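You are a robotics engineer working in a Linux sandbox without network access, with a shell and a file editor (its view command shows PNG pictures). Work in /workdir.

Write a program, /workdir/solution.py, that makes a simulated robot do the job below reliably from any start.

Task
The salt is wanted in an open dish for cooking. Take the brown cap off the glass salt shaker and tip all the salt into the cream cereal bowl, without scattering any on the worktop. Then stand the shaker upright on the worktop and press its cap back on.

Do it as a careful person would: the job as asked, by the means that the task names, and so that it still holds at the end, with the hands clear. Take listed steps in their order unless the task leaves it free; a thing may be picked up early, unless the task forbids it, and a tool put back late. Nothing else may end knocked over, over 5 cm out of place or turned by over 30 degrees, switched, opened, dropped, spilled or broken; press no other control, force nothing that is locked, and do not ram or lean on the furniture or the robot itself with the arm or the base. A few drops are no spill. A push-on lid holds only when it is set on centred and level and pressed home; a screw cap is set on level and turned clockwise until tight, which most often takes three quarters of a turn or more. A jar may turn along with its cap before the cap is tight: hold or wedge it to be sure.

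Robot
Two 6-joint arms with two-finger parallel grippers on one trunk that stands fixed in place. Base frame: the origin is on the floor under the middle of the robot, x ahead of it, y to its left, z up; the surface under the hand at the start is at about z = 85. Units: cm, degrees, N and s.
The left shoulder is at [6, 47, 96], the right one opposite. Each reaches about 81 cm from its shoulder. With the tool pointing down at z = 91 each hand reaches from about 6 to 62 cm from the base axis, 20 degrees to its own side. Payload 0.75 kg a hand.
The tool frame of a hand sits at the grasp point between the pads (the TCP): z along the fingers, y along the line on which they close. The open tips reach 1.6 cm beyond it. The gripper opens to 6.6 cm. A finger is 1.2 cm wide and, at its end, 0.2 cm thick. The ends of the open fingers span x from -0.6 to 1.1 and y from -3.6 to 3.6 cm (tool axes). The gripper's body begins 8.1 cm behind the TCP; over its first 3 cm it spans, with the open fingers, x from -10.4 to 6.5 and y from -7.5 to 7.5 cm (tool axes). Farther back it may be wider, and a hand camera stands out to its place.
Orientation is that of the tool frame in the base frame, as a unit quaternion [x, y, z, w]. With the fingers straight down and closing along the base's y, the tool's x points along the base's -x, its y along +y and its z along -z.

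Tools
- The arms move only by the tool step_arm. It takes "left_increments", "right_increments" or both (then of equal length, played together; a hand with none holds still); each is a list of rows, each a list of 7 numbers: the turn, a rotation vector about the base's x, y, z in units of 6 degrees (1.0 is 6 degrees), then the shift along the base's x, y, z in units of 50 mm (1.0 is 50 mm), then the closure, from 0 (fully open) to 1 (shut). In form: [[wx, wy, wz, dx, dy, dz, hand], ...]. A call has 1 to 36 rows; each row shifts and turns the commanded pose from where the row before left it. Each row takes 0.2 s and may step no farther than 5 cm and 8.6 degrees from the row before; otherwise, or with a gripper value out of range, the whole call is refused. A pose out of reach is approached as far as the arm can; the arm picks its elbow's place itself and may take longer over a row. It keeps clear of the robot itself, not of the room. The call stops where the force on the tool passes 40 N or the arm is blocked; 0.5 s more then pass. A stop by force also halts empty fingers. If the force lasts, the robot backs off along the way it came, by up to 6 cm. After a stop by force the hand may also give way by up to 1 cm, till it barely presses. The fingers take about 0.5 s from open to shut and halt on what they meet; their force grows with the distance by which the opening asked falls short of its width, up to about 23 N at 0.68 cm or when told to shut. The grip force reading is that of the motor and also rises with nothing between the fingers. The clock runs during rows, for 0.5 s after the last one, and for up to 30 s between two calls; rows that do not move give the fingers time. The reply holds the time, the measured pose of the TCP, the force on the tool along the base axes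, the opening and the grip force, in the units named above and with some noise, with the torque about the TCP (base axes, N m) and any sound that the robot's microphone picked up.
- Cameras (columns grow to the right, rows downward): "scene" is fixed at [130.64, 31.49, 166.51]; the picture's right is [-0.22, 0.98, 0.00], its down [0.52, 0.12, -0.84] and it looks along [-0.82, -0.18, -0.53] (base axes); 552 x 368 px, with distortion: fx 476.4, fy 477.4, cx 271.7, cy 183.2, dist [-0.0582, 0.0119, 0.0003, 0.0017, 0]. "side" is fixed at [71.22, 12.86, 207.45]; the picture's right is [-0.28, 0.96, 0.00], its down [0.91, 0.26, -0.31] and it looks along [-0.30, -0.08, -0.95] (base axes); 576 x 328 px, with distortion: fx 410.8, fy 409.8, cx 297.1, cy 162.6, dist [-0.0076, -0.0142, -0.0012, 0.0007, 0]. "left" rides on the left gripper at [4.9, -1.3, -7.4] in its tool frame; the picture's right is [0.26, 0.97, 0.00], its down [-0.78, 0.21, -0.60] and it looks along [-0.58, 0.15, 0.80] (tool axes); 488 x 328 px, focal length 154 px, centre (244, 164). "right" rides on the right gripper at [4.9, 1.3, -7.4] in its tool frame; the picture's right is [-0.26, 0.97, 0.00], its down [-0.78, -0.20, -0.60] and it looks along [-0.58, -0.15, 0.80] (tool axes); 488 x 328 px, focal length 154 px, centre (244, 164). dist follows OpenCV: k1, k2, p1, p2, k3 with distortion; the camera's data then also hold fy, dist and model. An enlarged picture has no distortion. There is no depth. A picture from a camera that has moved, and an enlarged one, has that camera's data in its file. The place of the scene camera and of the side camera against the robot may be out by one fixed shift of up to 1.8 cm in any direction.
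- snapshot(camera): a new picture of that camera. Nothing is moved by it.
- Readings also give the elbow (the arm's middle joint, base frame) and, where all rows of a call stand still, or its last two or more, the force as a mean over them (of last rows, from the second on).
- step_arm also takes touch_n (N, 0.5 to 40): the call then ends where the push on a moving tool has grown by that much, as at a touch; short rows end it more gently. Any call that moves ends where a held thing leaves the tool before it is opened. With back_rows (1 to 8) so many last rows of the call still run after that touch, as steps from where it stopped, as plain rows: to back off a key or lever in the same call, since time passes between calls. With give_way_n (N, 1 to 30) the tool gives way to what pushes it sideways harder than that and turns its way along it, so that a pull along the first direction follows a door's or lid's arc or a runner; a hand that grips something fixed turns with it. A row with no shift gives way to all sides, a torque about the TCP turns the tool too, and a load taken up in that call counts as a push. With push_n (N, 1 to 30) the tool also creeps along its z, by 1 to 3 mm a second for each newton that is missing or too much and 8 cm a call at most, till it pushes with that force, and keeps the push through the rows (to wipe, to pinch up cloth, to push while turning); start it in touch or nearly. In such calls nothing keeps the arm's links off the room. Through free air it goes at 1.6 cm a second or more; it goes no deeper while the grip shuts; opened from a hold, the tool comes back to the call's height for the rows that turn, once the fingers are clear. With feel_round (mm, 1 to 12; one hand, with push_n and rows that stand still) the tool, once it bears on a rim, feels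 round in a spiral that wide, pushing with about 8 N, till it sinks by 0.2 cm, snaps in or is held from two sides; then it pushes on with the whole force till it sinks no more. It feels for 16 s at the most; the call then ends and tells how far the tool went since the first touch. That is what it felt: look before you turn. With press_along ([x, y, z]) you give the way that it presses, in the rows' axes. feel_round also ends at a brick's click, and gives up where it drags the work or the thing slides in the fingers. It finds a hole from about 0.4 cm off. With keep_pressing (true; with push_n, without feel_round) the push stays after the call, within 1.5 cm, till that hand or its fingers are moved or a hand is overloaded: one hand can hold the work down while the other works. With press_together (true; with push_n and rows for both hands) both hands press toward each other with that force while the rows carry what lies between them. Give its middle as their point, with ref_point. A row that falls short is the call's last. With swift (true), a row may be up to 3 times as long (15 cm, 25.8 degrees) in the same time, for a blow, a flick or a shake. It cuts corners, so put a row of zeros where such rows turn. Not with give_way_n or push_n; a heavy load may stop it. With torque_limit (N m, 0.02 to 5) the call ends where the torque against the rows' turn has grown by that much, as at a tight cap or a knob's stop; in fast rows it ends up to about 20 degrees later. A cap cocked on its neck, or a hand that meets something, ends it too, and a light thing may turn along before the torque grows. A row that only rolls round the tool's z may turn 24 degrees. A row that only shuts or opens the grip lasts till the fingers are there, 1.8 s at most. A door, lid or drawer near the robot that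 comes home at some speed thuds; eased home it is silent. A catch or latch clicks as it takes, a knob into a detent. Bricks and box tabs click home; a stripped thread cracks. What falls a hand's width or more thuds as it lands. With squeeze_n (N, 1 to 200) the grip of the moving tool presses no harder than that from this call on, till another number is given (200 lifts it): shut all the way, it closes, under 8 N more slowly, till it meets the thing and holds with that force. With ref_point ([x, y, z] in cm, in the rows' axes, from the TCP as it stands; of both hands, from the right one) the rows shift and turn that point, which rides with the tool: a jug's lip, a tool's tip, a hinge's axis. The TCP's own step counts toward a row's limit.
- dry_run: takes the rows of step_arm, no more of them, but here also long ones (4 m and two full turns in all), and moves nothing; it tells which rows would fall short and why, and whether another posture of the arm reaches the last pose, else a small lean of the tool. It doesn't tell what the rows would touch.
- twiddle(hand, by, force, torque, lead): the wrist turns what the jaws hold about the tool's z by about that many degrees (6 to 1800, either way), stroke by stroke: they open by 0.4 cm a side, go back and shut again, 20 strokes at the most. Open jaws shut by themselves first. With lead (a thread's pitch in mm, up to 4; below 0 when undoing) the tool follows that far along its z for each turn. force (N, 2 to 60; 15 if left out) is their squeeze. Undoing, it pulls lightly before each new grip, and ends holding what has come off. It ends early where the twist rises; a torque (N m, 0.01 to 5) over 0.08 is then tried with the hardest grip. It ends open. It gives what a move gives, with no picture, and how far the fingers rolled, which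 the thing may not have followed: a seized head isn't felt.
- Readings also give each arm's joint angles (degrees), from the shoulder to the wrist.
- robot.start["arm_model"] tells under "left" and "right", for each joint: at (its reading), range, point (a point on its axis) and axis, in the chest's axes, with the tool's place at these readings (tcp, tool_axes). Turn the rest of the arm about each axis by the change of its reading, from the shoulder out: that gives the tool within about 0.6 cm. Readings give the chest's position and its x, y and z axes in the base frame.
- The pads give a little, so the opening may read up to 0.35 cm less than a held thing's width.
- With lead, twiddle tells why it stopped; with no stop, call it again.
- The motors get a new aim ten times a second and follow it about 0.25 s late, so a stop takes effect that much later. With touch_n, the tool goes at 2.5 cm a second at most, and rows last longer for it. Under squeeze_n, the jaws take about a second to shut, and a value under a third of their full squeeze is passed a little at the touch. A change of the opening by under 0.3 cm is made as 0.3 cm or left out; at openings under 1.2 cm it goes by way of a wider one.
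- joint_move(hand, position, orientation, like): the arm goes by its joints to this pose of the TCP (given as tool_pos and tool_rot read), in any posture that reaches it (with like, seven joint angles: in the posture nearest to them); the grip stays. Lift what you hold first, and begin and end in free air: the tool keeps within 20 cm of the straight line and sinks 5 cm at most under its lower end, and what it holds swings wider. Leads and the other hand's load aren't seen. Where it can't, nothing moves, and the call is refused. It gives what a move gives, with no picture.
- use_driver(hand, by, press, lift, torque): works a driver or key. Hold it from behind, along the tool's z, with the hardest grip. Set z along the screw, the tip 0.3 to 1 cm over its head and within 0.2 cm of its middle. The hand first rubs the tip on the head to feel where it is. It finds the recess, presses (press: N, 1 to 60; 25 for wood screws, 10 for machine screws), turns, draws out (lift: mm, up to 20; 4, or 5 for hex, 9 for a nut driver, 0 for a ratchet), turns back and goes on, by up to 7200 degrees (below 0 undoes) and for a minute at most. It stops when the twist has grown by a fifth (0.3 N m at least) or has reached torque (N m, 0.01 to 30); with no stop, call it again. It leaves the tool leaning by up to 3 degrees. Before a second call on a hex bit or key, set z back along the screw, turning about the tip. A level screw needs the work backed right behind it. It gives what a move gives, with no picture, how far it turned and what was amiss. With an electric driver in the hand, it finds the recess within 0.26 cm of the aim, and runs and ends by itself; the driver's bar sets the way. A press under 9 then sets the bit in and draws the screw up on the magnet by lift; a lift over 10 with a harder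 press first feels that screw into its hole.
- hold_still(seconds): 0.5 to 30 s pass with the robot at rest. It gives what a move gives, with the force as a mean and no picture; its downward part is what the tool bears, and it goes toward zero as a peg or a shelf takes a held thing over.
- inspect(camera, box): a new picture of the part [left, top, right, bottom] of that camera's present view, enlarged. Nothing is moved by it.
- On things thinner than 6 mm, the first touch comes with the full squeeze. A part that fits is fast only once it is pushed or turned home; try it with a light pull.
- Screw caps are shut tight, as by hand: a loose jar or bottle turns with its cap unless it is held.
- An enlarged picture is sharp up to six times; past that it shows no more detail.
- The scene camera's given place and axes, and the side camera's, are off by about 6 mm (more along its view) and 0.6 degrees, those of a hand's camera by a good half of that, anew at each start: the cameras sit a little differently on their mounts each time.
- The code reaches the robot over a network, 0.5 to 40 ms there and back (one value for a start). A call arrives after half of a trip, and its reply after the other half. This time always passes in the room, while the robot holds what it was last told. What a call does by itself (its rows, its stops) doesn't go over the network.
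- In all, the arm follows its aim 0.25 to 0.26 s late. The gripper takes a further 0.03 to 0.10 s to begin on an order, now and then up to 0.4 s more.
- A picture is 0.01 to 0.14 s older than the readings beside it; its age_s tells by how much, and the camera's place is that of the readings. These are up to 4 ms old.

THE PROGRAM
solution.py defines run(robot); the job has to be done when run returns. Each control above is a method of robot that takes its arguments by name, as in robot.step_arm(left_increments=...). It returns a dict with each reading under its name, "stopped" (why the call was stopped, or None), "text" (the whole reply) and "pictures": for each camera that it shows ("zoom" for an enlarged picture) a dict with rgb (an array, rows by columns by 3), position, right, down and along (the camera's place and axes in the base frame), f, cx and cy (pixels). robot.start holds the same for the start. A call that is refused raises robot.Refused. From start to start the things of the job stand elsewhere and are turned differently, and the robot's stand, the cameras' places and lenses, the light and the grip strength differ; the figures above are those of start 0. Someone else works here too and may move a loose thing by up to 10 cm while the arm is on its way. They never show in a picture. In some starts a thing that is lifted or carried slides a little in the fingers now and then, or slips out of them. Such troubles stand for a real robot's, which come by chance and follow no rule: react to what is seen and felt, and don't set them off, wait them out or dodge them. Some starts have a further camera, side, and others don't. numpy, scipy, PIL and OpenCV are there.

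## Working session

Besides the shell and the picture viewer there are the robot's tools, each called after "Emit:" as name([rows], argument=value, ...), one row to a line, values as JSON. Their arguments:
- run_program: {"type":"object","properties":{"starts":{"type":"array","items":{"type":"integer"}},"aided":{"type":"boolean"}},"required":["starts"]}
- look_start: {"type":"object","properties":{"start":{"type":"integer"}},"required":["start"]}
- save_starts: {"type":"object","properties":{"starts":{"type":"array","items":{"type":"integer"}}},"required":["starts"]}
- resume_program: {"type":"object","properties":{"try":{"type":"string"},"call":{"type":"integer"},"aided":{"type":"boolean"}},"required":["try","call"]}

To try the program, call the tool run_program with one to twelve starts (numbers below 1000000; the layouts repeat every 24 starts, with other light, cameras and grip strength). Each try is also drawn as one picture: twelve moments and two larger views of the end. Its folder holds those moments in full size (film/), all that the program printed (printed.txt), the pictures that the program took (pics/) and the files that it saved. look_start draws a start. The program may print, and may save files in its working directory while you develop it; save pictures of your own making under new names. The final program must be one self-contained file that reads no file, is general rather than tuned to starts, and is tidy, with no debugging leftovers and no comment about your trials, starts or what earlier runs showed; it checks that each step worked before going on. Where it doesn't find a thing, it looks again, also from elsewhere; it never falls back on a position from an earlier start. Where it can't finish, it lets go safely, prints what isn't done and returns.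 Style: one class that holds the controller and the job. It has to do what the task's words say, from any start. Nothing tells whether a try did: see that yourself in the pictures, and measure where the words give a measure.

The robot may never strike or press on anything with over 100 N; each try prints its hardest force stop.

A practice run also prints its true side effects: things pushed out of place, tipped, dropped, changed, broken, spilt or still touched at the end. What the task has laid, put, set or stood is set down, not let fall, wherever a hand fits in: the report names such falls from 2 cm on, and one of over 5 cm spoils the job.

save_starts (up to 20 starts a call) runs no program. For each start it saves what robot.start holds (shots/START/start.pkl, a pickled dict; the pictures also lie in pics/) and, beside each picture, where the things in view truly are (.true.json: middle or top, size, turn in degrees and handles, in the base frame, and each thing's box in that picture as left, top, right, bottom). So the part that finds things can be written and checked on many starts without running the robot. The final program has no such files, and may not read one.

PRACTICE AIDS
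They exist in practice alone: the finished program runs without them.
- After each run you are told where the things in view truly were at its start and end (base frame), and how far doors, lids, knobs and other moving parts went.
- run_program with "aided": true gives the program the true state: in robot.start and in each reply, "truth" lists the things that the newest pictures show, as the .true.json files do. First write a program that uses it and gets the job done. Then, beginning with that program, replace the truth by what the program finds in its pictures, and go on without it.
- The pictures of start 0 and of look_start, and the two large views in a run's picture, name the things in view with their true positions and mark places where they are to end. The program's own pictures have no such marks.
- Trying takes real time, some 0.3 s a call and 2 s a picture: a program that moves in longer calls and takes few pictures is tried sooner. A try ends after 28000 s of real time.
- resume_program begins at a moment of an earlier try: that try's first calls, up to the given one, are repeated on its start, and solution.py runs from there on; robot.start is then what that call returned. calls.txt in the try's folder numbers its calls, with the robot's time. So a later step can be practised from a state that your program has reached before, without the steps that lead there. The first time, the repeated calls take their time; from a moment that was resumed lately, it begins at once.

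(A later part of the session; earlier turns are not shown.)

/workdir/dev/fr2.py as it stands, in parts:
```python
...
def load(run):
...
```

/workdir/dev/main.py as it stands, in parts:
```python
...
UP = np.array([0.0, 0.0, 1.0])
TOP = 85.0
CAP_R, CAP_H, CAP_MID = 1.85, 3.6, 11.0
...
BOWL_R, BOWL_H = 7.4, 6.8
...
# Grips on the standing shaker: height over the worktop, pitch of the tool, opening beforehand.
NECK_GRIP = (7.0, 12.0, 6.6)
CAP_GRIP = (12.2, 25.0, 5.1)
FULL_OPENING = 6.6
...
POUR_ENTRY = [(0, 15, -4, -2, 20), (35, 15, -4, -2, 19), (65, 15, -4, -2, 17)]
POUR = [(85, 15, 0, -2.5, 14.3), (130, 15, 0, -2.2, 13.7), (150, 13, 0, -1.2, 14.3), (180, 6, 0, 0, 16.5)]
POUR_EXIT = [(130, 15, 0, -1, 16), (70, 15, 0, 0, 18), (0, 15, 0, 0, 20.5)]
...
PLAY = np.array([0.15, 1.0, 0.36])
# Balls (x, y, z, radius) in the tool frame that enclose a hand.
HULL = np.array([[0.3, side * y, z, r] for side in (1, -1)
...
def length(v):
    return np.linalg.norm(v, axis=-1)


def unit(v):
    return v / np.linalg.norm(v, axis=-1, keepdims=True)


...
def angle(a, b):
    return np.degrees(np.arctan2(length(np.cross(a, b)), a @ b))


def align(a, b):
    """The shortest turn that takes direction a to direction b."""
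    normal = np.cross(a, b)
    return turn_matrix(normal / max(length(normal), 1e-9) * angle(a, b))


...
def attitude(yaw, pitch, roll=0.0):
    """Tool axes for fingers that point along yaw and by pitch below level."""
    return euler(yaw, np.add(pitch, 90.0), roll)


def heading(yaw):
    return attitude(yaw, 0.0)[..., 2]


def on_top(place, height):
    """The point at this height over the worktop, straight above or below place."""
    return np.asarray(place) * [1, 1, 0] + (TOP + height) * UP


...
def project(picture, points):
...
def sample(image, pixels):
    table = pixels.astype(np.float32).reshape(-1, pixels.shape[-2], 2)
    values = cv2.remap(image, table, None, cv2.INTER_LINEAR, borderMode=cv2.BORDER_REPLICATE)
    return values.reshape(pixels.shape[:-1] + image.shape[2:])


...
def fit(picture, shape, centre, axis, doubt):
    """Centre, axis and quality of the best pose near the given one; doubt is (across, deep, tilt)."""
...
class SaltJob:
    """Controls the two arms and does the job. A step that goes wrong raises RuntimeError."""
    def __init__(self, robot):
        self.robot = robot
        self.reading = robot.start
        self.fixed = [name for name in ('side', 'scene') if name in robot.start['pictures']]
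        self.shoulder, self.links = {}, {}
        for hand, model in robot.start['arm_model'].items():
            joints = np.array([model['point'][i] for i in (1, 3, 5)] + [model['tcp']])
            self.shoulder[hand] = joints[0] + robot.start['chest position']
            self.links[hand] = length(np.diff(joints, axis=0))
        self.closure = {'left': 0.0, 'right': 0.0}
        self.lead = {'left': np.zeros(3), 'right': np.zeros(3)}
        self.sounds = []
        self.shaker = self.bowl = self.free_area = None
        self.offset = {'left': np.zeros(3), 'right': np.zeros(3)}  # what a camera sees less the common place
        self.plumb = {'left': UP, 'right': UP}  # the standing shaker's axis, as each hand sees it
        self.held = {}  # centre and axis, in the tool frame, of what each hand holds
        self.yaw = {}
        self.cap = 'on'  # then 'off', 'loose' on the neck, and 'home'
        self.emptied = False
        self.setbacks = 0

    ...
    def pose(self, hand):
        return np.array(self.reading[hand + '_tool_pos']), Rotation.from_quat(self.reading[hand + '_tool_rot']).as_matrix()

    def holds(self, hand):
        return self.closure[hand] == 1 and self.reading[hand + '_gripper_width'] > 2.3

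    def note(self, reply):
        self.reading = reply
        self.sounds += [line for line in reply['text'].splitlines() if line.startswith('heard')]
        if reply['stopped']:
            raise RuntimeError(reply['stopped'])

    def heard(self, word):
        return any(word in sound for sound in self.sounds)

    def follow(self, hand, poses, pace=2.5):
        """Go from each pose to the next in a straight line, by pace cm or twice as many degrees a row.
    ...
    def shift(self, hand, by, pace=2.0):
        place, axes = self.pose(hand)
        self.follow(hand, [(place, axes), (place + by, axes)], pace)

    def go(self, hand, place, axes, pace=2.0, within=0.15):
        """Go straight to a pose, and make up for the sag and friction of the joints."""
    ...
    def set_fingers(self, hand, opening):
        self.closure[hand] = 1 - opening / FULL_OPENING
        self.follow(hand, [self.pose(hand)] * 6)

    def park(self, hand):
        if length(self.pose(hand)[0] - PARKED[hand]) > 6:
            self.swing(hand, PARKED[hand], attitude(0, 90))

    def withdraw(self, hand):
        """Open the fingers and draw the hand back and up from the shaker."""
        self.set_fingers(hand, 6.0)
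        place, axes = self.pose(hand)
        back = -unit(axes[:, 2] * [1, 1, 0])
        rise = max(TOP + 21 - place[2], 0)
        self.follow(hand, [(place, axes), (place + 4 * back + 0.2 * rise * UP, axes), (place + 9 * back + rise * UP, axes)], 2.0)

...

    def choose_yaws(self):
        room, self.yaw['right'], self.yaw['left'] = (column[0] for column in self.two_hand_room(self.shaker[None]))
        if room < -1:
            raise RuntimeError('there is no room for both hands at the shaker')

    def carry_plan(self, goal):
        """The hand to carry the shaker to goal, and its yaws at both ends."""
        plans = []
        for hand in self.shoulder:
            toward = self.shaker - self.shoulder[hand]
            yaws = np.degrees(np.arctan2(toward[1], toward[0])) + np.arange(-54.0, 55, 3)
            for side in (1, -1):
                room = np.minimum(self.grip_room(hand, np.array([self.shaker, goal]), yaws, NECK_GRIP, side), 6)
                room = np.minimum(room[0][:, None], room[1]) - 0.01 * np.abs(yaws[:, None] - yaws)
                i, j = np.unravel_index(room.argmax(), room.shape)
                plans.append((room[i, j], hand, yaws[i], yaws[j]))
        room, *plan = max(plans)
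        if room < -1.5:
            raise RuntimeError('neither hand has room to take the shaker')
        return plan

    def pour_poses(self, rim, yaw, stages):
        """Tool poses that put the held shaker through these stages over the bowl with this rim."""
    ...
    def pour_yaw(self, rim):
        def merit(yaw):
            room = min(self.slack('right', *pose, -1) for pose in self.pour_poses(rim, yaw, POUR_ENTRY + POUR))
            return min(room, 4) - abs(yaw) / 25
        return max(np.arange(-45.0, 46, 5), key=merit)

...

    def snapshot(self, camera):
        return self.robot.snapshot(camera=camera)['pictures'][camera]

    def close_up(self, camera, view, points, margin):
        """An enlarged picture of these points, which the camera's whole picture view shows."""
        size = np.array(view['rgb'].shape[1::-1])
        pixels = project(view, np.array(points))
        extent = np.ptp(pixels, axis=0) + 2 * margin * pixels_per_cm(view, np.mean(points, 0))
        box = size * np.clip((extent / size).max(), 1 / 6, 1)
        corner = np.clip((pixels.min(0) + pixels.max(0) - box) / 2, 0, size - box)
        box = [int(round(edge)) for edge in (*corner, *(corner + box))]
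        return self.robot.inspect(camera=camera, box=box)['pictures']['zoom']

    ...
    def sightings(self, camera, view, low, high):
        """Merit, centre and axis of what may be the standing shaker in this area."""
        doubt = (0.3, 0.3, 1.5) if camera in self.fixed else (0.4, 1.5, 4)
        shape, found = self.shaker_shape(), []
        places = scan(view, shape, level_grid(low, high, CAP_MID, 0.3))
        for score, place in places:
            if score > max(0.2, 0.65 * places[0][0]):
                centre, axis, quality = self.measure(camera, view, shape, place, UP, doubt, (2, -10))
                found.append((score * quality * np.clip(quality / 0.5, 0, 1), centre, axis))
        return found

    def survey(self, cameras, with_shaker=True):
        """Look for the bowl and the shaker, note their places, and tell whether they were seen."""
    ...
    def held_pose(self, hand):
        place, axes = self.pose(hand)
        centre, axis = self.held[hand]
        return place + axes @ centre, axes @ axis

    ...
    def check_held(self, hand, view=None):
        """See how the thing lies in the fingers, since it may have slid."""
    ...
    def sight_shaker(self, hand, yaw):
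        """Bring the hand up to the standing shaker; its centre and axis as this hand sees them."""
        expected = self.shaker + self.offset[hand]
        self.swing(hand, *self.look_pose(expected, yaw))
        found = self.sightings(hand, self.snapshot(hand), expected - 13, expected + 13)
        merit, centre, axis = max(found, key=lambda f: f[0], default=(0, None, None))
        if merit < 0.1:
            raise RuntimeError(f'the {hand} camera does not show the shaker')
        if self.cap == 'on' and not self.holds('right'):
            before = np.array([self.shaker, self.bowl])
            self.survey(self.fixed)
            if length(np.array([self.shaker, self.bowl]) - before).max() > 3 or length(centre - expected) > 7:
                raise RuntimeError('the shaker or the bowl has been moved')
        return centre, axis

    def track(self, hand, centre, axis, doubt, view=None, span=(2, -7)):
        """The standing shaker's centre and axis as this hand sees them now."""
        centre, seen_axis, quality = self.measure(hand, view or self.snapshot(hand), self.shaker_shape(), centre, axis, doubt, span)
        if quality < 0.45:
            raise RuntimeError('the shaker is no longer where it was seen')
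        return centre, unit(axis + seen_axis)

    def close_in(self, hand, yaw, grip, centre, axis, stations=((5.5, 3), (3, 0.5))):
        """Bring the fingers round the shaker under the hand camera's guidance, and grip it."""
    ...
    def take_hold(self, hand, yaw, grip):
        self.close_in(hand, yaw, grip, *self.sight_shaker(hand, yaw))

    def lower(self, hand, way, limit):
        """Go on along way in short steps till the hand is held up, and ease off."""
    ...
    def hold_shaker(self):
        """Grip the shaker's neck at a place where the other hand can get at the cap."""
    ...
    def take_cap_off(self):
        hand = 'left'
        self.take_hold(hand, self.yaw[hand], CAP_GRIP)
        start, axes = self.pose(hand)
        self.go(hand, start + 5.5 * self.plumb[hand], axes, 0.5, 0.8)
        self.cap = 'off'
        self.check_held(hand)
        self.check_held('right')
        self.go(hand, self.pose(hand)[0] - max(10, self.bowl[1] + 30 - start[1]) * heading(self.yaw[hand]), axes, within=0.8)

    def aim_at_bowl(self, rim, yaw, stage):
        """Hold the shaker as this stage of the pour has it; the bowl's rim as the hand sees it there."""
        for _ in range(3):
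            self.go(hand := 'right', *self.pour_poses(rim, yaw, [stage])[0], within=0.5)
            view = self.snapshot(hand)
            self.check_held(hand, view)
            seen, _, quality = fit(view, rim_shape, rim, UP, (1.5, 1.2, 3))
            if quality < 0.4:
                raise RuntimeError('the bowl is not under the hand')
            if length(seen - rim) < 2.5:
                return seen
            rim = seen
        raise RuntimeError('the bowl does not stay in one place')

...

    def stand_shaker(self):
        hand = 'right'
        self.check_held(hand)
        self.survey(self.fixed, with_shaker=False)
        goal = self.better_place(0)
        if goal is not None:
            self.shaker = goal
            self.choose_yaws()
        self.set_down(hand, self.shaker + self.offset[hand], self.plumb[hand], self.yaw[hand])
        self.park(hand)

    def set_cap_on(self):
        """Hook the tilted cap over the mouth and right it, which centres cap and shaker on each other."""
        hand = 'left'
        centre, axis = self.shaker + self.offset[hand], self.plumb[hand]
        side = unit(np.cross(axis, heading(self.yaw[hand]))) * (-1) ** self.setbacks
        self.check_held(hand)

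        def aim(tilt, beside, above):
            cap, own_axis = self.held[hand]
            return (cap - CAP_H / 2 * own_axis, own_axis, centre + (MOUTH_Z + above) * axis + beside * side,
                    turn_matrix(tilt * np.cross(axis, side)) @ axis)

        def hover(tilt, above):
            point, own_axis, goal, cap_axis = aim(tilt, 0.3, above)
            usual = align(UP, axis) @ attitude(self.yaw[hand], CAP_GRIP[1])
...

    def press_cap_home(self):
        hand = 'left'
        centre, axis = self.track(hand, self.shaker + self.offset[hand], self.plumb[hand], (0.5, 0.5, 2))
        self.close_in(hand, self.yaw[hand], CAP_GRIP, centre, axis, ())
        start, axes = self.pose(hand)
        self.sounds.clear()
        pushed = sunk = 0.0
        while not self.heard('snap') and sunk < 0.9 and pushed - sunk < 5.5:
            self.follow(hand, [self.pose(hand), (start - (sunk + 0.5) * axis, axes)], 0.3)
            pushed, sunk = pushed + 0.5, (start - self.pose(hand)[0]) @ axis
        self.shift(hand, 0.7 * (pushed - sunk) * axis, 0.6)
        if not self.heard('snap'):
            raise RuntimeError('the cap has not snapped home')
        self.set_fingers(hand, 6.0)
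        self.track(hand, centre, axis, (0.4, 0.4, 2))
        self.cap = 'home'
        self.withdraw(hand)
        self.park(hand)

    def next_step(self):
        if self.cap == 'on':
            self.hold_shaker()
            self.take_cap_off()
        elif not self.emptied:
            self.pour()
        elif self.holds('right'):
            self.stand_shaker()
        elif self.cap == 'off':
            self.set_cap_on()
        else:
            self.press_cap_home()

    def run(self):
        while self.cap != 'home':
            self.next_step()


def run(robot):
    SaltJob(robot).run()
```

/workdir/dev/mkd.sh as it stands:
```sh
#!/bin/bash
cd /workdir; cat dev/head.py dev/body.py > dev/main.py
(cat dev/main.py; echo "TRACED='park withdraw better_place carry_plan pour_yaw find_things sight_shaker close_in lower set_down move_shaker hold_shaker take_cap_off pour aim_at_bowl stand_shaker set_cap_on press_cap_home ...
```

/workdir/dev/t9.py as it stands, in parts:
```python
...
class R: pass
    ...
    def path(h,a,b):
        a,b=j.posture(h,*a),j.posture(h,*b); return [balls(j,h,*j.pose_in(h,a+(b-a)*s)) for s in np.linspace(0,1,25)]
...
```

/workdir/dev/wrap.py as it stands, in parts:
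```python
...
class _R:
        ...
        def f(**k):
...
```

View /workdir/dev/t.png

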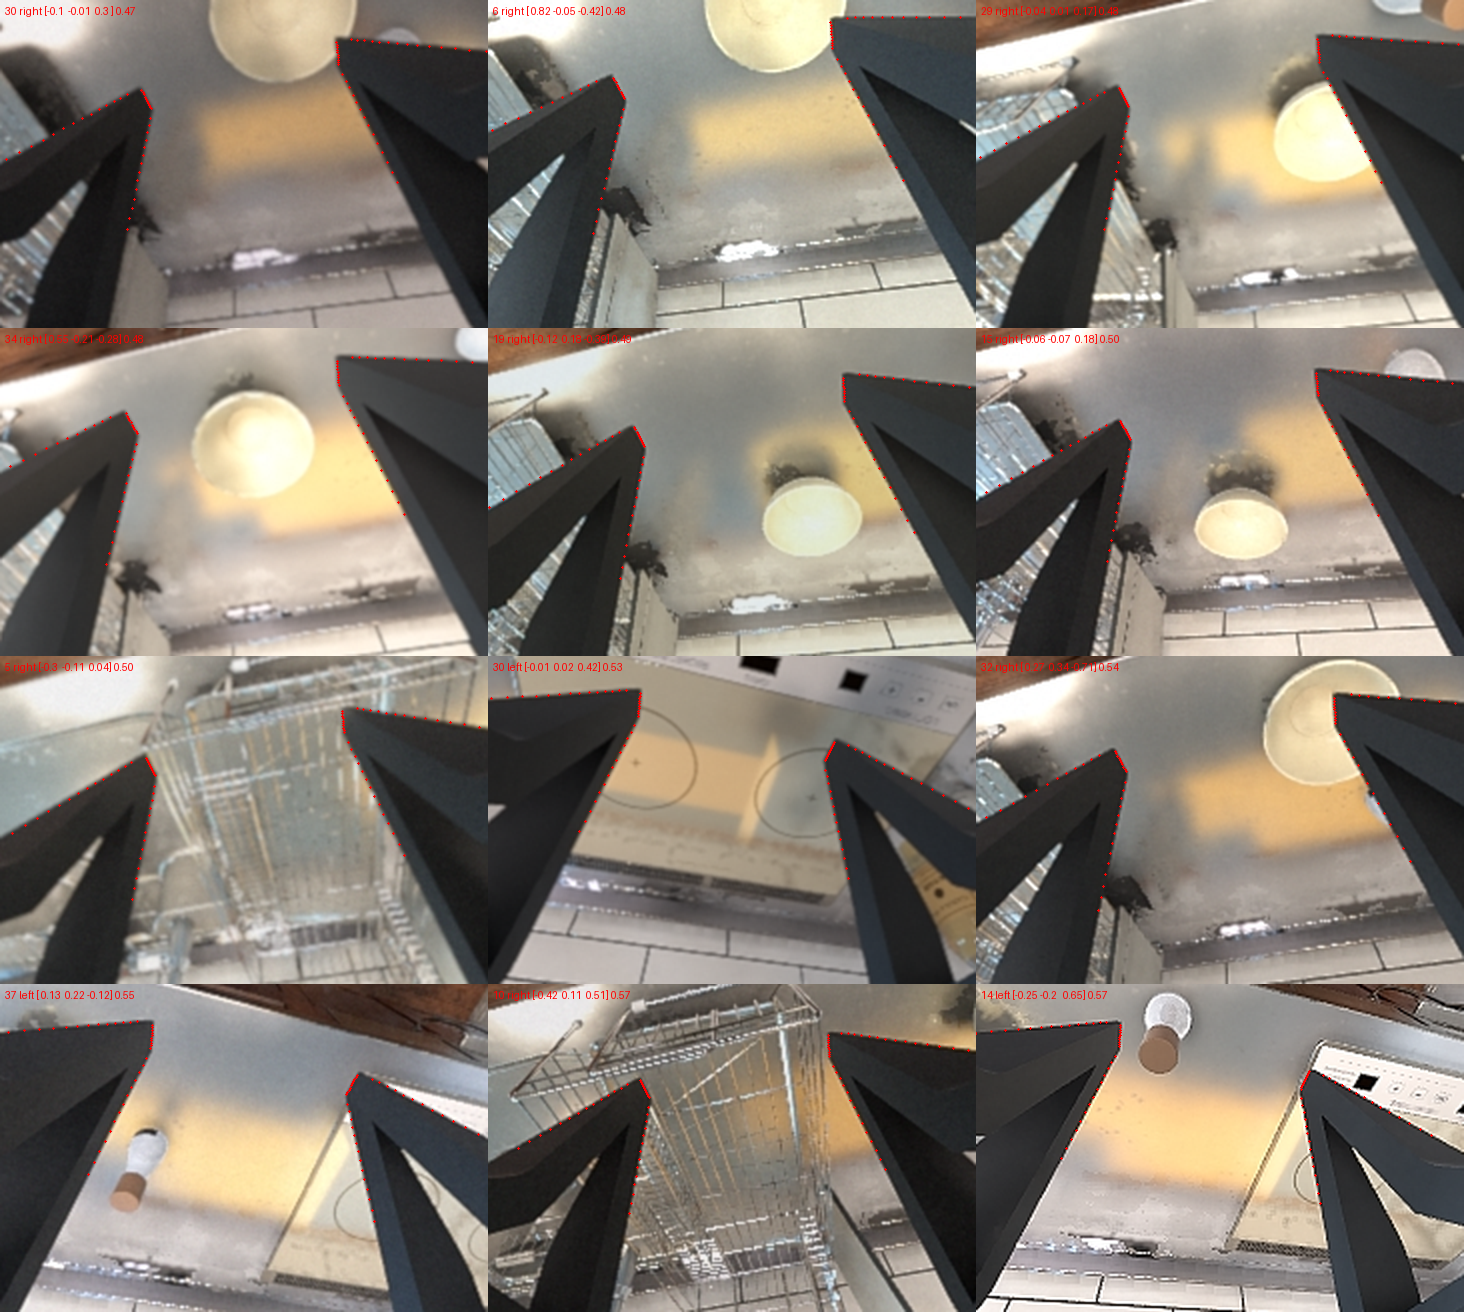

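```bash
cd /workdir/dev && python3 - <<'EOF'
h = open('head.py').read()
h = h.replace('''NECK_GRIP = (7.0, 12.0, 6.6)
CAP_GRIP = (12.2, 25.0, 5.1)''', '''NECK_GRIP = (7.5, 12.0, 6.6)
CAP_GRIP = (12.2, 25.0, 5.0)''')
h = h.replace('''# Balls (x, y, z''', '''# The edges of a finger as its hand's camera sees them, in the tool frame with y from the pad's face.
FINGER_EDGES = np.array([[[-1.18, 0.18, -3], [0.21, -0.18, 1.07]], [[0.21, -0.18, 1.07], [1.07, -0.18, 1.07]],
                         [[1.07, 0.02, 1.07], [1.94, 1.64, -3]]])
# Balls (x, y, z''')
h = h.rstrip('\n') + '''


def mount_error(picture, place, axes, opening):
    """How far the open fingers are seen from their known place (tool frame), and the match's quality."""
    random = np.random.default_rng(0)
    edges = FINGER_EDGES + [0, opening / 2, 0]
    first, last = np.vstack([edges, edges[:, ::-1] * [1, -1, 1]]).transpose(1, 0, 2)[:, :, None] @ axes.T
    points = place + first + (last - first) * np.linspace(0.08, 0.92, 13)[:, None]
    normals = unit((project(picture, place + last) - project(picture, place + first))[..., ::-1] * [1, -1])
    error = np.zeros(3)
    for spread, blur in ((0.6, 3), (0.3, 2), (0.15, 1.2), (0.07, 1), (0.03, 1)):
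        light = np.log(cv2.GaussianBlur(picture['rgb'].astype(np.float32).mean(2), (0, 0), blur) + 10)
        trials = error + spread * random.standard_normal((600, 3))
        pixels = project(picture, points + (trials @ axes.T)[:, None, None])
        contrast = sample(light, pixels + blur * normals) - sample(light, pixels - blur * normals)
        score = (contrast / (np.abs(contrast) + 0.5)).mean((1, 2))
        error = trials[np.argsort(-score)[:10]].mean(0)
    return error, score.max()


'''
open('head.py', 'w').write(h)

b = open('body.py').read()
def rep(a, c):
    global b
    assert b.count(a) == 1, (b.count(a), a)
    b = b.replace(a, c)
rep('''        self.sounds = []
''', '''        self.sounds = []
        self.mount = {}  # the error in each hand camera's given place
''')
rep('''    def snapshot(self, camera):
        return self.robot.snapshot(camera=camera)['pictures'][camera]
''', '''    def calibrate(self, hand):
        if hand not in self.mount:
            error, quality = mount_error(self.snapshot(hand), *self.pose(hand), self.reading[hand + '_gripper_width'])
            if quality > 0.38:
                self.mount[hand] = error

    def corrected(self, camera, picture):
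        if camera not in self.mount:
            return picture
        return dict(picture, position=picture['position'] - self.pose(camera)[1] @ self.mount[camera])

    def snapshot(self, camera):
        return self.corrected(camera, self.robot.snapshot(camera=camera)['pictures'][camera])
''')
rep('''        return self.robot.inspect(camera=camera, box=box)['pictures']['zoom']''',
    '''        return self.corrected(camera, self.robot.inspect(camera=camera, box=box)['pictures']['zoom'])''')
rep('''        for hand in self.shoulder:
            self.park(hand)
        self.shaker = self.bowl = None''', '''        for hand in self.shoulder:
            self.calibrate(hand)
            self.park(hand)
            self.calibrate(hand)
        self.shaker = self.bowl = None''')
rep('''            if score > max(0.2, 0.65 * places[0][0]):''', '''            if score > max(0.2, 0.65 * places[0][0]) and max(found, default=[0], key=lambda f: f[0])[0] < 0.25:''')
i, k = b.index('    def aim_at_bowl'), b.index('    def stand_shaker')
b = b[:i] + '''    def aim_at_bowl(self):
        """Bring the shaker on its side over the bowl; the rim as the hand sees it, and the hand's yaw."""
        hand, stages = 'right', POUR_ENTRY
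        if not self.survey(self.fixed, with_shaker=False):
            raise RuntimeError('the bowl is nowhere to be seen')
        for _ in range(3):
            bowl, expected = self.bowl, self.bowl + self.offset[hand]
            yaw = self.pour_yaw(expected)
            poses = self.pour_poses(expected, yaw, stages)
            self.follow(hand, [self.pose(hand)] + poses, 2.5)
            self.go(hand, *poses[-1], within=0.5)
            view = self.snapshot(hand)
            self.check_held(hand, view)
            rim, _, quality = fit(view, rim_shape, expected, UP, (1.5, 1.2, 3))
            if quality > 0.42:
                self.go(hand, *self.pour_poses(rim, yaw, POUR)[0], within=0.4)
            self.survey(self.fixed, with_shaker=False)
            if quality > 0.42 and length(self.bowl - bowl) < 2.5:
                return rim, yaw
            stages = POUR_ENTRY[-1:]
        raise RuntimeError('the bowl is not under the hand')

    def pour(self):
        hand = 'right'
        place, axes = self.pose(hand)
        self.go(hand, place + 9.5 * UP, axes, 1.5, 0.8)
        self.check_held(hand)
        rim, yaw = self.aim_at_bowl()
        try:
            self.check_held(hand)
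            self.follow(hand, [self.pose(hand)] + self.pour_poses(rim, yaw, POUR), 1.7)
            for _ in range(3):
                self.note(self.robot.hold_still(seconds=2.5))
                self.check_held(hand)
                self.emptied = angle(self.held_pose(hand)[1], UP) > 151
                if self.emptied:
                    return
                self.go(hand, *self.pour_poses(rim, yaw, POUR)[-1], 1.5, 0.5)
            raise RuntimeError('the shaker has not been tipped far enough to empty it')
        finally:
            tilt = angle(self.held_pose(hand)[1], UP)
            self.follow(hand, [self.pose(hand)] + self.pour_poses(rim, yaw, [s for s in POUR_EXIT if s[0] <= tilt]), 3.5)

''' + b[k:]
rep('''        self.check_held('right')
        self.go(hand, self.pose(hand)[0] - max(10, self.bowl[1] + 30 - start[1]) * heading(self.yaw[hand]), axes, within=0.8)
''', '''        self.keep_cap_aside()
        self.check_held('right')

    def keep_cap_aside(self):
        hand = 'left'
        place, axes = self.pose(hand)
        rise = max((self.shaker + self.offset[hand])[2] + 6 - place[2], 0) * UP
        aside = self.shaker + self.offset[hand] - max(11, self.bowl[1] + 30 - self.shaker[1]) * heading(self.yaw[hand])
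        if rise[2] > 1:
            self.go(hand, place + rise, axes, 0.8, 0.8)
        self.go(hand, aside + 6.5 * UP, attitude(self.yaw[hand], CAP_GRIP[1]), within=0.8)

    def retake_shaker(self):
        """Grip the open shaker again after it has slipped or been put down."""
        centre, axis = self.sight_shaker('right', self.yaw['right'])
        self.close_in('right', self.yaw['right'], NECK_GRIP, centre, axis)
''')
rep('''                raise RuntimeError('the shaker or the bowl has been moved')
        return centre, axis''', '''                raise RuntimeError('the shaker or the bowl has been moved')
        elif self.cap != 'on' and length((centre - expected)[:2]) > 3.5:
            self.shaker = on_top(centre - self.offset[hand], CAP_MID)
            self.choose_yaws(-5)
        return centre, axis''')
rep('''    def choose_yaws(self):''', '''    def choose_yaws(self, least=-1):''')
rep('''        if room < -1:
            raise RuntimeError('there is no''', '''        if room < least:
            raise RuntimeError('there is no''')
rep('''        centre, axis = self.shaker + self.offset[hand], self.plumb[hand]
        side = unit(np.cross(axis, heading(self.yaw[hand]))) * (-1) ** self.setbacks
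        self.check_held(hand)
''', '''        centre, axis = self.sight_shaker(hand, self.yaw[hand])
        axis = unit(axis + self.plumb[hand])
        side = unit(np.cross(axis, heading(self.yaw[hand]))) * (-1) ** self.setbacks
        self.check_held(hand)
''')
i = b.index('    def press_cap_home')
b = b[:i] + '''    def press_cap_home(self):
        hand = 'left'
        centre = self.shaker + self.offset[hand]
        if length(self.pose(hand)[0] - centre) < 4:
            self.close_in(hand, self.yaw[hand], CAP_GRIP, *self.track(hand, centre, self.plumb[hand], (0.5, 0.5, 2)), ())
        else:
            self.take_hold(hand, self.yaw[hand], CAP_GRIP)
        (start, axes), (centre, axis) = self.pose(hand), self.held_pose(hand)
        self.sounds.clear()
        pushed = sunk = 0.0
        while not self.heard('snap') and sunk < 0.9 and pushed - sunk < 6:
            self.follow(hand, [self.pose(hand), (start - (sunk + 0.5) * axis, axes)], 0.3)
            pushed, sunk = pushed + 0.5, (start - self.pose(hand)[0]) @ axis
        self.shift(hand, 0.7 * (pushed - sunk) * axis, 0.6)
        if not self.heard('snap'):
            self.go(hand, start, axes, 0.5)
            self.set_fingers(hand, CAP_GRIP[2])
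            raise RuntimeError('the cap has not snapped home')
        self.set_fingers(hand, 6.0)
        self.track(hand, centre, axis, (0.4, 0.4, 2))
        self.cap = 'home'
        self.let_go(hand)

    def let_go(self, hand):
        """Put what the hand holds down on the worktop, and park the hand."""
        if self.holds(hand):
            place, axes = self.pose(hand)
            centre, axis = self.held_pose(hand)
            if length((centre - self.bowl)[:2]) < BOWL_R + 5 or angle(axis, UP) > 20:
                upright = align(axis, UP) @ axes
                high = on_top(place, 18)
                self.follow(hand, [(place, axes), (high, upright), (on_top(self.shaker + self.offset[hand], 18), upright)])
            self.lower(hand, -UP, 16)
        if self.pose(hand)[0][2] < TOP + 25:
            self.withdraw(hand)
        self.park(hand)

    def recover(self):
        """Clear the hands, so that the step that went wrong can begin again."""
        if self.cap == 'off' and self.holds('left'):
            self.keep_cap_aside()
        else:
            self.let_go('left')
        self.let_go('right')

    def next_step(self):
        if self.cap == 'on':
            self.hold_shaker()
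            self.take_cap_off()
        elif not self.emptied:
            if not self.holds('right'):
                self.retake_shaker()
            self.pour()
        elif self.holds('right'):
            self.stand_shaker()
        elif self.cap == 'off':
            self.set_cap_on()
        else:
            self.press_cap_home()

    def attempt(self, action):
        try:
            action()
        except (RuntimeError, self.robot.Refused) as trouble:
            self.setbacks += 1
            print('Setback:', trouble)
            return False
        return True

    def run(self):
        clear = True
        while self.cap != 'home' and self.setbacks < 12:
            clear = self.attempt(self.next_step if clear else self.recover)
        for hand in ('left', 'right'):
            self.attempt(lambda: self.let_go(hand)) or self.attempt(lambda: self.let_go(hand))
        if not self.emptied:
            print('Not done: the salt is not in the bowl.')
        if self.cap in ('off', 'loose'):
            print('Not done: the cap is not pressed back on the shaker.')


def run(robot):
    SaltJob(robot).run()
'''
open('body.py', 'w').write(b)
EOF
sed -i 's/press_cap_home recover/press_cap_home recover let_go keep_cap_aside retake_shaker/' mkd.sh; ./mkd.sh; cd ..; python3 - <<'EOF'
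import sys,pickle; sys.path.insert(0,'dev')
from main import *
np.set_printoptions(precision=2,suppress=True)
P,out=pickle.load(open('dev/fing.pkl','rb')); k=0; E=[]
for s in range(40):
    st=pickle.load(open(f'shots/{s}/start.pkl','rb'))
    for h in ('left','right'):
        e,q=mount_error(st['pictures'][h],np.array(st[h+'_tool_pos']),Rotation.from_quat(st[h+'_tool_rot']).as_matrix(),st[h+'_gripper_width'])
        E.append([*(e-out[k][0]),q]); k+=1
E=np.array(E); print(E.mean(0),E.std(0),E.min(0),E.max(0))
EOF
```

```text
[-0.01 -0.    0.01  0.54] [0.01 0.   0.02 0.03] [-0.02 -0.01 -0.06  0.47] [0.01 0.01 0.05 0.6 ]
```

Emit:
run_program(starts=[1,4,5,6,7,8,9,10,11,12], aided=true)

```text
start 1: the program ran to its end; ended at 193 s after 198 calls; force stops 0; side effects: none; picture: runs/026_start1/film.png
truly, at the start (base frame, cm): salt shaker middle [52.0, 10.7, 90.2], turned -95.0 degrees; cereal bowl middle [47.5, -2.1, 88.4], turned -81.0 degrees; middle worktop top [60.0, 9.0, 85.0], turned -90.0 degrees; lid middle [52.0, 10.7, 96.0], turned -95.0 degrees
truly, at the end (base frame, cm): salt shaker middle [42.4, 18.1, 90.2], turned -94.0 degrees; cereal bowl middle [47.5, -2.1, 88.4], turned -81.0 degrees; middle worktop top [60.0, 9.0, 85.0], turned -90.0 degrees; right plus key middle [39.0, 55.6, 85.7], slid to -0.0 (shut 0.0, open 0.2); right minus key middle [39.0, 59.8, 85.7], slid to -0.0 (shut 0.0, open 0.2); lid middle [42.4, 18.1, 96.0], turned -109.0 degrees; right ring button middle [39.0, 64.0, 85.7], slid to -0.0 (shut 0.0, open 0.2)
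truly, parts that move: right plus key slides from 0 (shut) to 2 (open) mm: -0 at the start, -0 to -0 on the way, -0 at the end; right minus key slides from 0 (shut) to 2 (open) mm: -0 at the start, -0 to -0 on the way, -0 at the end; right ring button slides from 0 (shut) to 2 (open) mm: -0 at the start, -0 to -0 on the way, -0 at the end; cutlery drawer slides from 0 (shut) to 400 (open) mm: 0 at the start, 0 to 0 on the way, 0 at the end; grill control flap turns from 0 (shut) to 42 (open) degrees: -0 at the start, -0 to -0 on the way, -0 at the end

start 4: the program ran to its end; ended at 183 s after 191 calls; force stops 0; side effects: none; picture: runs/026_start4/film.png
truly, at the start (base frame, cm): salt shaker middle [57.2, 10.0, 90.2], turned 100.0 degrees; cereal bowl middle [39.9, -13.9, 88.4], turned -75.0 degrees; middle worktop top [60.0, -1.0, 85.0], turned -90.0 degrees; lid middle [57.2, 10.0, 96.0], turned 100.0 degrees
truly, at the end (base frame, cm): salt shaker middle [46.6, 9.6, 90.2], turned 94.0 degrees; cereal bowl middle [39.9, -13.9, 88.4], turned -75.0 degrees; middle worktop top [60.0, -1.0, 85.0], turned -90.0 degrees; right plus key middle [39.0, 45.6, 85.7], slid to -0.0 (shut 0.0, open 0.2); right minus key middle [39.0, 49.8, 85.7], slid to -0.0 (shut 0.0, open 0.2); right ring button middle [39.0, 54.0, 85.7], slid to -0.0 (shut 0.0, open 0.2); lid middle [46.6, 9.6, 96.0], turned 106.0 degrees
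truly, parts that move: right plus key slides from 0 (shut) to 2 (open) mm: -0 at the start, -0 to -0 on the way, -0 at the end; right minus key slides from 0 (shut) to 2 (open) mm: -0 at the start, -0 to -0 on the way, -0 at the end; right ring button slides from 0 (shut) to 2 (open) mm: -0 at the start, -0 to -0 on the way, -0 at the end; cutlery drawer slides from 0 (shut) to 400 (open) mm: 0 at the start, 0 to 0 on the way, 0 at the end; grill control flap turns from 0 (shut) to 42 (open) degrees: -0 at the start, -0 to -0 on the way, -0 at the end
Setback: the left camera does not show what the hand holds

start 5: the program ran to its end; ended at 175 s after 183 calls; force stops 0; side effects: none; picture: runs/026_start5/film.png
truly, at the start (base frame, cm): salt shaker middle [33.1, 10.2, 90.2], turned -178.0 degrees; cereal bowl middle [48.9, 0.8, 88.4], turned -90.0 degrees; middle worktop top [60.0, 9.0, 85.0], turned -90.0 degrees; lid middle [33.1, 10.2, 96.0], turned -178.0 degrees; dish rack middle [61.8, -39.9, 97.4], turned -90.0 degrees; drip tray middle [61.1, -43.5, 88.4], turned -90.0 degrees
truly, at the end (base frame, cm): salt shaker middle [33.8, 10.3, 90.2], turned -178.0 degrees; cereal bowl middle [48.9, 0.8, 88.4], turned -90.0 degrees; middle worktop top [60.0, 9.0, 85.0], turned -90.0 degrees; right plus key middle [39.0, 55.6, 85.7], slid to -0.0 (shut 0.0, open 0.2); right minus key middle [39.0, 59.8, 85.7], slid to -0.0 (shut 0.0, open 0.2); right ring button middle [39.0, 64.0, 85.7], slid to -0.0 (shut 0.0, open 0.2); lid middle [33.8, 10.3, 96.0], turned -174.0 degrees
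truly, parts that move: right plus key slides from 0 (shut) to 2 (open) mm: -0 at the start, -0 to -0 on the way, -0 at the end; right minus key slides from 0 (shut) to 2 (open) mm: -0 at the start, -0 to -0 on the way, -0 at the end; right ring button slides from 0 (shut) to 2 (open) mm: -0 at the start, -0 to -0 on the way, -0 at the end; cutlery drawer slides from 0 (shut) to 400 (open) mm: 0 at the start, 0 to 0 on the way, 0 at the end; hob power button slides from 0 (shut) to 2 (open) mm: -0 at the start, -0 to -0 on the way, -0 at the end; grill control flap turns from 0 (shut) to 42 (open) degrees: -0 at the start, -0 to -0 on the way, -0 at the end
Setback: stopped in row 7 (right hand): the held thing left the tool; the commanded pose is now the measured one

start 6: the program ran to its end; ended at 181 s after 199 calls; force stops 0; side effects: none; picture: runs/026_start6/film.png
truly, at the start (base frame, cm): salt shaker middle [43.8, -2.7, 90.2], turned 124.0 degrees; cereal bowl middle [34.5, -16.3, 88.4], turned 94.0 degrees; middle worktop top [55.0, -11.0, 85.0], turned -90.0 degrees; lid middle [43.8, -2.7, 96.0], turned 124.0 degrees; right ring button middle [34.0, 44.0, 85.7], slid to -0.0 (shut 0.0, open 0.2); right minus key middle [34.0, 39.8, 85.7], slid to -0.0 (shut 0.0, open 0.2); right plus key middle [34.0, 35.6, 85.7], slid to -0.0 (shut 0.0, open 0.2); left plus key middle [34.0, 67.6, 85.7], slid to -0.0 (shut 0.0, open 0.2); left minus key middle [34.0, 71.8, 85.7], slid to -0.0 (shut 0.0, open 0.2); lid middle [33.0, 88.4, 106.8], turned -18.0 degrees; left ring button middle [34.0, 76.0, 85.7], slid to -0.0 (shut 0.0, open 0.2)
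truly, at the end (base frame, cm): salt shaker middle [41.0, 4.9, 90.2], turned 130.0 degrees; cereal bowl middle [34.5, -16.3, 88.4], turned 94.0 degrees; middle worktop top [55.0, -11.0, 85.0], turned -90.0 degrees; right ring button middle [34.0, 44.0, 85.7], slid to -0.0 (shut 0.0, open 0.2); right minus key middle [34.0, 39.8, 85.7], slid to -0.0 (shut 0.0, open 0.2); right plus key middle [34.0, 35.6, 85.7], slid to -0.0 (shut 0.0, open 0.2); left plus key middle [34.0, 67.6, 85.7], slid to -0.0 (shut 0.0, open 0.2); lid middle [41.0, 4.9, 96.0], turned 145.0 degrees; left minus key middle [34.0, 71.8, 85.7], slid to -0.0 (shut 0.0, open 0.2)
truly, parts that move: right ring button slides from 0 (shut) to 2 (open) mm: -0 at the start, -0 to -0 on the way, -0 at the end; right minus key slides from 0 (shut) to 2 (open) mm: -0 at the start, -0 to -0 on the way, -0 at the end; right plus key slides from 0 (shut) to 2 (open) mm: -0 at the start, -0 to -0 on the way, -0 at the end; left plus key slides from 0 (shut) to 2 (open) mm: -0 at the start, -0 to -0 on the way, -0 at the end; left minus key slides from 0 (shut) to 2 (open) mm: -0 at the start, -0 to -0 on the way, -0 at the end; left ring button slides from 0 (shut) to 2 (open) mm: -0 at the start, -0 to -0 on the way, -0 at the end; grill control flap turns from 0 (shut) to 42 (open) degrees: -0 at the start, -0 to -0 on the way, -0 at the end; cutlery drawer slides from 0 (shut) to 400 (open) mm: 0 at the start, 0 to 0 on the way, 0 at the end
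Setback: the left hand is held up

start 7: the program ran to its end; ended at 246 s after 332 calls; force stops 0; side effects: none; picture: runs/026_start7/film.png
truly, at the start (base frame, cm): salt shaker middle [52.0, -6.1, 90.2], turned 115.0 degrees; cereal bowl middle [37.9, -10.0, 88.4], turned -95.0 degrees; middle worktop top [60.0, -11.0, 85.0], turned -90.0 degrees; lid middle [52.0, -6.1, 96.0], turned 115.0 degrees; right ring button middle [39.0, 44.0, 85.7], slid to -0.0 (shut 0.0, open 0.2); right minus key middle [39.0, 39.8, 85.7], slid to -0.0 (shut 0.0, open 0.2); right plus key middle [39.0, 35.6, 85.7], slid to -0.0 (shut 0.0, open 0.2); left plus key middle [39.0, 67.6, 85.7], slid to -0.0 (shut 0.0, open 0.2); left minus key middle [39.0, 71.8, 85.7], slid to -0.0 (shut 0.0, open 0.2); left ring button middle [39.0, 76.0, 85.7], slid to -0.0 (shut 0.0, open 0.2); lid middle [40.1, 88.4, 106.8], turned -18.0 degrees
truly, at the end (base frame, cm): salt shaker middle [38.2, 12.1, 90.2], turned 117.0 degrees; cereal bowl middle [37.9, -10.0, 88.4], turned -95.0 degrees; middle worktop top [60.0, -11.0, 85.0], turned -90.0 degrees; right minus key middle [39.0, 39.8, 85.7], slid to -0.0 (shut 0.0, open 0.2); lid middle [38.2, 12.1, 96.0], turned 105.0 degrees; left plus key middle [39.0, 67.6, 85.7], slid to -0.0 (shut 0.0, open 0.2); left minus key middle [39.0, 71.8, 85.7], slid to -0.0 (shut 0.0, open 0.2)
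truly, parts that move: right ring button slides from 0 (shut) to 2 (open) mm: -0 at the start, -0 to -0 on the way, -0 at the end; right minus key slides from 0 (shut) to 2 (open) mm: -0 at the start, -0 to -0 on the way, -0 at the end; right plus key slides from 0 (shut) to 2 (open) mm: -0 at the start, -0 to -0 on the way, -0 at the end; left plus key slides from 0 (shut) to 2 (open) mm: -0 at the start, -0 to -0 on the way, -0 at the end; left minus key slides from 0 (shut) to 2 (open) mm: -0 at the start, -0 to -0 on the way, -0 at the end; left ring button slides from 0 (shut) to 2 (open) mm: -0 at the start, -0 to -0 on the way, -0 at the end; cutlery drawer slides from 0 (shut) to 400 (open) mm: 0 at the start, 0 to 0 on the way, 0 at the end; grill control flap turns from 0 (shut) to 42 (open) degrees: -0 at the start, -0 to -0 on the way, -0 at the end
Setback: the shaker is no longer where it was seen
Setback: the shaker is no longer where it was seen
Setback: the shaker is no longer where it was seen
Setback: the shaker is no longer where it was seen
Setback: the shaker is no longer where it was seen
Setback: the shaker is no longer where it was seen
Setback: the shaker is no longer where it was seen
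Setback: the shaker is no longer where it was seen
Setback: the shaker is no longer where it was seen
Setback: the shaker is no longer where it was seen

start 8: the program ran to its end; ended at 184 s after 201 calls; force stops 0; side effects: none; picture: runs/026_start8/film.png
truly, at the start (base frame, cm): salt shaker middle [59.1, -1.6, 90.2], turned -100.0 degrees; cereal bowl middle [42.5, -10.3, 88.4], turned -47.0 degrees; middle worktop top [60.0, -11.0, 85.0], turned -90.0 degrees; lid middle [59.1, -1.6, 96.0], turned -100.0 degrees; right plus key middle [39.0, 35.6, 85.7], slid to -0.0 (shut 0.0, open 0.2); right minus key middle [39.0, 39.8, 85.7], slid to -0.0 (shut 0.0, open 0.2)
truly, at the end (base frame, cm): salt shaker middle [41.5, 11.7, 90.2], turned -117.0 degrees; cereal bowl middle [42.5, -10.3, 88.4], turned -47.0 degrees; middle worktop top [60.0, -11.0, 85.0], turned -90.0 degrees; right plus key middle [39.0, 35.6, 85.7], slid to -0.0 (shut 0.0, open 0.2); lid middle [41.5, 11.7, 96.0], turned -136.0 degrees
truly, parts that move: right plus key slides from 0 (shut) to 2 (open) mm: -0 at the start, -0 to -0 on the way, -0 at the end; right minus key slides from 0 (shut) to 2 (open) mm: -0 at the start, -0 to -0 on the way, -0 at the end; right ring button slides from 0 (shut) to 2 (open) mm: -0 at the start, -0 to -0 on the way, -0 at the end; left plus key slides from 0 (shut) to 2 (open) mm: -0 at the start, -0 to -0 on the way, -0 at the end; left minus key slides from 0 (shut) to 2 (open) mm: -0 at the start, -0 to -0 on the way, -0 at the end; cutlery drawer slides from 0 (shut) to 400 (open) mm: 0 at the start, 0 to 0 on the way, 0 at the end; grill control flap turns from 0 (shut) to 42 (open) degrees: -0 at the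 start, -0 to -0 on the way, -0 at the end

start 9: the program ran to its end; ended at 201 s after 220 calls; force stops 0; side effects: none; picture: runs/026_start9/film.png
truly, at the start (base frame, cm): salt shaker middle [53.2, -6.1, 90.2], turned 150.0 degrees; cereal bowl middle [43.5, -23.4, 88.4], turned 55.0 degrees; middle worktop top [55.0, -11.0, 85.0], turned -90.0 degrees; right ring button middle [34.0, 44.0, 85.7], slid to -0.0 (shut 0.0, open 0.2); right minus key middle [34.0, 39.8, 85.7], slid to -0.0 (shut 0.0, open 0.2); right plus key middle [34.0, 35.6, 85.7], slid to -0.0 (shut 0.0, open 0.2); lid middle [53.2, -6.1, 96.0], turned 150.0 degrees; left plus key middle [34.0, 67.6, 85.7], slid to -0.0 (shut 0.0, open 0.2); left minus key middle [34.0, 71.8, 85.7], slid to -0.0 (shut 0.0, open 0.2); left ring button middle [34.0, 76.0, 85.7], slid to -0.0 (shut 0.0, open 0.2); lid middle [49.8, 85.4, 106.8], turned -18.0 degrees
truly, at the end (base frame, cm): salt shaker middle [41.6, -1.7, 90.2], turned 152.0 degrees; cereal bowl middle [43.5, -23.4, 88.4], turned 55.0 degrees; middle worktop top [55.0, -11.0, 85.0], turned -90.0 degrees; right ring button middle [34.0, 44.0, 85.7], slid to -0.0 (shut 0.0, open 0.2); right minus key middle [34.0, 39.8, 85.7], slid to -0.0 (shut 0.0, open 0.2); right plus key middle [34.0, 35.6, 85.7], slid to -0.0 (shut 0.0, open 0.2); lid middle [41.6, -1.7, 96.0], turned 170.0 degrees
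truly, parts that move: right ring button slides from 0 (shut) to 2 (open) mm: -0 at the start, -0 to -0 on the way, -0 at the end; right minus key slides from 0 (shut) to 2 (open) mm: -0 at the start, -0 to -0 on the way, -0 at the end; right plus key slides from 0 (shut) to 2 (open) mm: -0 at the start, -0 to -0 on the way, -0 at the end; left plus key slides from 0 (shut) to 2 (open) mm: -0 at the start, -0 to -0 on the way, -0 at the end; left minus key slides from 0 (shut) to 2 (open) mm: -0 at the start, -0 to -0 on the way, -0 at the end; left ring button slides from 0 (shut) to 2 (open) mm: -0 at the start, -0 to -0 on the way, -0 at the end; cutlery drawer slides from 0 (shut) to 400 (open) mm: 0 at the start, 0 to 0 on the way, 0 at the end
Setback: the cap has caught on the rim

start 10: the program ran to its end; ended at 171 s after 165 calls; force stops 0; side effects: none; picture: runs/026_start10/film.png
truly, at the start (base frame, cm): salt shaker middle [37.3, 18.8, 90.2], turned -134.0 degrees; cereal bowl middle [43.4, -11.1, 88.4], turned 126.0 degrees; middle worktop top [60.0, -1.0, 85.0], turned -90.0 degrees; lid middle [37.3, 18.8, 96.0], turned -134.0 degrees; dish rack middle [61.8, -49.9, 97.4], turned -90.0 degrees; right plus key middle [39.0, 45.6, 85.7], slid to -0.0 (shut 0.0, open 0.2); drip tray middle [61.1, -53.5, 88.4], turned -90.0 degrees; right minus key middle [39.0, 49.8, 85.7], slid to -0.0 (shut 0.0, open 0.2)
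truly, at the end (base frame, cm): salt shaker middle [37.5, 18.3, 90.2], turned -142.0 degrees; cereal bowl middle [43.4, -11.1, 88.4], turned 126.0 degrees; middle worktop top [60.0, -1.0, 85.0], turned -90.0 degrees; right plus key middle [39.0, 45.6, 85.7], slid to -0.0 (shut 0.0, open 0.2); right minus key middle [39.0, 49.8, 85.7], slid to -0.0 (shut 0.0, open 0.2); lid middle [37.5, 18.3, 96.0], turned -117.0 degrees; right ring button middle [39.0, 54.0, 85.7], slid to -0.0 (shut 0.0, open 0.2)
truly, parts that move: right plus key slides from 0 (shut) to 2 (open) mm: -0 at the start, -0 to -0 on the way, -0 at the end; right minus key slides from 0 (shut) to 2 (open) mm: -0 at the start, -0 to -0 on the way, -0 at the end; right ring button slides from 0 (shut) to 2 (open) mm: -0 at the start, -0 to -0 on the way, -0 at the end; grill control flap turns from 0 (shut) to 42 (open) degrees: -0 at the start, -0 to -0 on the way, -0 at the end; cutlery drawer slides from 0 (shut) to 400 (open) mm: 0 at the start, 0 to 0 on the way, 0 at the end
Setback: stopped in row 7 (right hand): the held thing left the tool; the commanded pose is now the measured one

start 11: the program ran to its end; ended at 162 s after 166 calls; force stops 0; side effects: none; picture: runs/026_start11/film.png
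truly, at the start (base frame, cm): salt shaker middle [47.0, -3.9, 90.2], turned 89.0 degrees; cereal bowl middle [42.1, -27.2, 88.4], turned -69.0 degrees; middle worktop top [65.0, -16.0, 85.0], turned -90.0 degrees; lid middle [47.0, -3.9, 96.0], turned 89.0 degrees; right ring button middle [44.0, 39.0, 85.7], slid to -0.0 (shut 0.0, open 0.2); right minus key middle [44.0, 34.8, 85.7], slid to -0.0 (shut 0.0, open 0.2); left plus key middle [44.0, 62.6, 85.7], slid to -0.0 (shut 0.0, open 0.2); right plus key middle [44.0, 30.6, 85.7], slid to -0.0 (shut 0.0, open 0.2); lid middle [40.7, 83.4, 106.8], turned -18.0 degrees; left minus key middle [44.0, 66.8, 85.7], slid to -0.0 (shut 0.0, open 0.2); left ring button middle [44.0, 71.0, 85.7], slid to -0.0 (shut 0.0, open 0.2); soy sauce bottle middle [40.7, 83.4, 96.2], turned -18.0 degrees
truly, at the end (base frame, cm): salt shaker middle [46.8, -3.4, 90.2], turned 87.0 degrees; cereal bowl middle [42.1, -27.2, 88.4], turned -69.0 degrees; middle worktop top [65.0, -16.0, 85.0], turned -90.0 degrees; right ring button middle [44.0, 39.0, 85.7], slid to -0.0 (shut 0.0, open 0.2); right minus key middle [44.0, 34.8, 85.7], slid to -0.0 (shut 0.0, open 0.2); right plus key middle [44.0, 30.6, 85.7], slid to -0.0 (shut 0.0, open 0.2); lid middle [46.8, -3.4, 96.0], turned 112.0 degrees
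truly, parts that move: right ring button slides from 0 (shut) to 2 (open) mm: -0 at the start, -0 to -0 on the way, -0 at the end; right minus key slides from 0 (shut) to 2 (open) mm: -0 at the start, -0 to -0 on the way, -0 at the end; left plus key slides from 0 (shut) to 2 (open) mm: -0 at the start, -0 to -0 on the way, -0 at the end; right plus key slides from 0 (shut) to 2 (open) mm: -0 at the start, -0 to -0 on the way, -0 at the end; left minus key slides from 0 (shut) to 2 (open) mm: -0 at the start, -0 to -0 on the way, -0 at the end; left ring button slides from 0 (shut) to 2 (open) mm: -0 at the start, -0 to -0 on the way, -0 at the end; cutlery drawer slides from 0 (shut) to 400 (open) mm: 0 at the start, 0 to 0 on the way, 0 at the end; grill control flap turns from 0 (shut) to 42 (open) degrees: -0 at the start, -0 to -0 on the way, -0 at the end
Setback: the cap has caught on the rim

start 12: the program ran to its end; ended at 189 s after 194 calls; force stops 0; side effects: none; picture: runs/026_start12/film.png
truly, at the start (base frame, cm): salt shaker middle [46.8, 14.6, 90.2], turned -28.0 degrees; cereal bowl middle [42.2, -6.1, 88.4], turned -79.0 degrees; middle worktop top [60.0, 9.0, 85.0], turned -90.0 degrees; lid middle [46.8, 14.6, 96.0], turned -28.0 degrees; dish rack middle [61.8, -39.9, 97.4], turned -90.0 degrees; drip tray middle [61.1, -43.5, 88.4], turned -90.0 degrees
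truly, at the end (base frame, cm): salt shaker middle [41.3, 16.0, 90.2], turned -32.0 degrees; cereal bowl middle [42.2, -6.1, 88.4], turned -79.0 degrees; middle worktop top [60.0, 9.0, 85.0], turned -90.0 degrees; right plus key middle [39.0, 55.6, 85.7], slid to -0.0 (shut 0.0, open 0.2); right minus key middle [39.0, 59.8, 85.7], slid to -0.0 (shut 0.0, open 0.2); lid middle [41.3, 16.0, 96.0], turned -44.0 degrees; right ring button middle [39.0, 64.0, 85.7], slid to -0.0 (shut 0.0, open 0.2)
truly, parts that move: right plus key slides from 0 (shut) to 2 (open) mm: -0 at the start, -0 to -0 on the way, -0 at the end; right minus key slides from 0 (shut) to 2 (open) mm: -0 at the start, -0 to -0 on the way, -0 at the end; right ring button slides from 0 (shut) to 2 (open) mm: -0 at the start, -0 to -0 on the way, -0 at the end; cutlery drawer slides from 0 (shut) to 400 (open) mm: 0 at the start, 0 to 0 on the way, 0 at the end; grill control flap turns from 0 (shut) to 42 (open) degrees: -0 at the start, -0 to -0 on the way, -0 at the end
```

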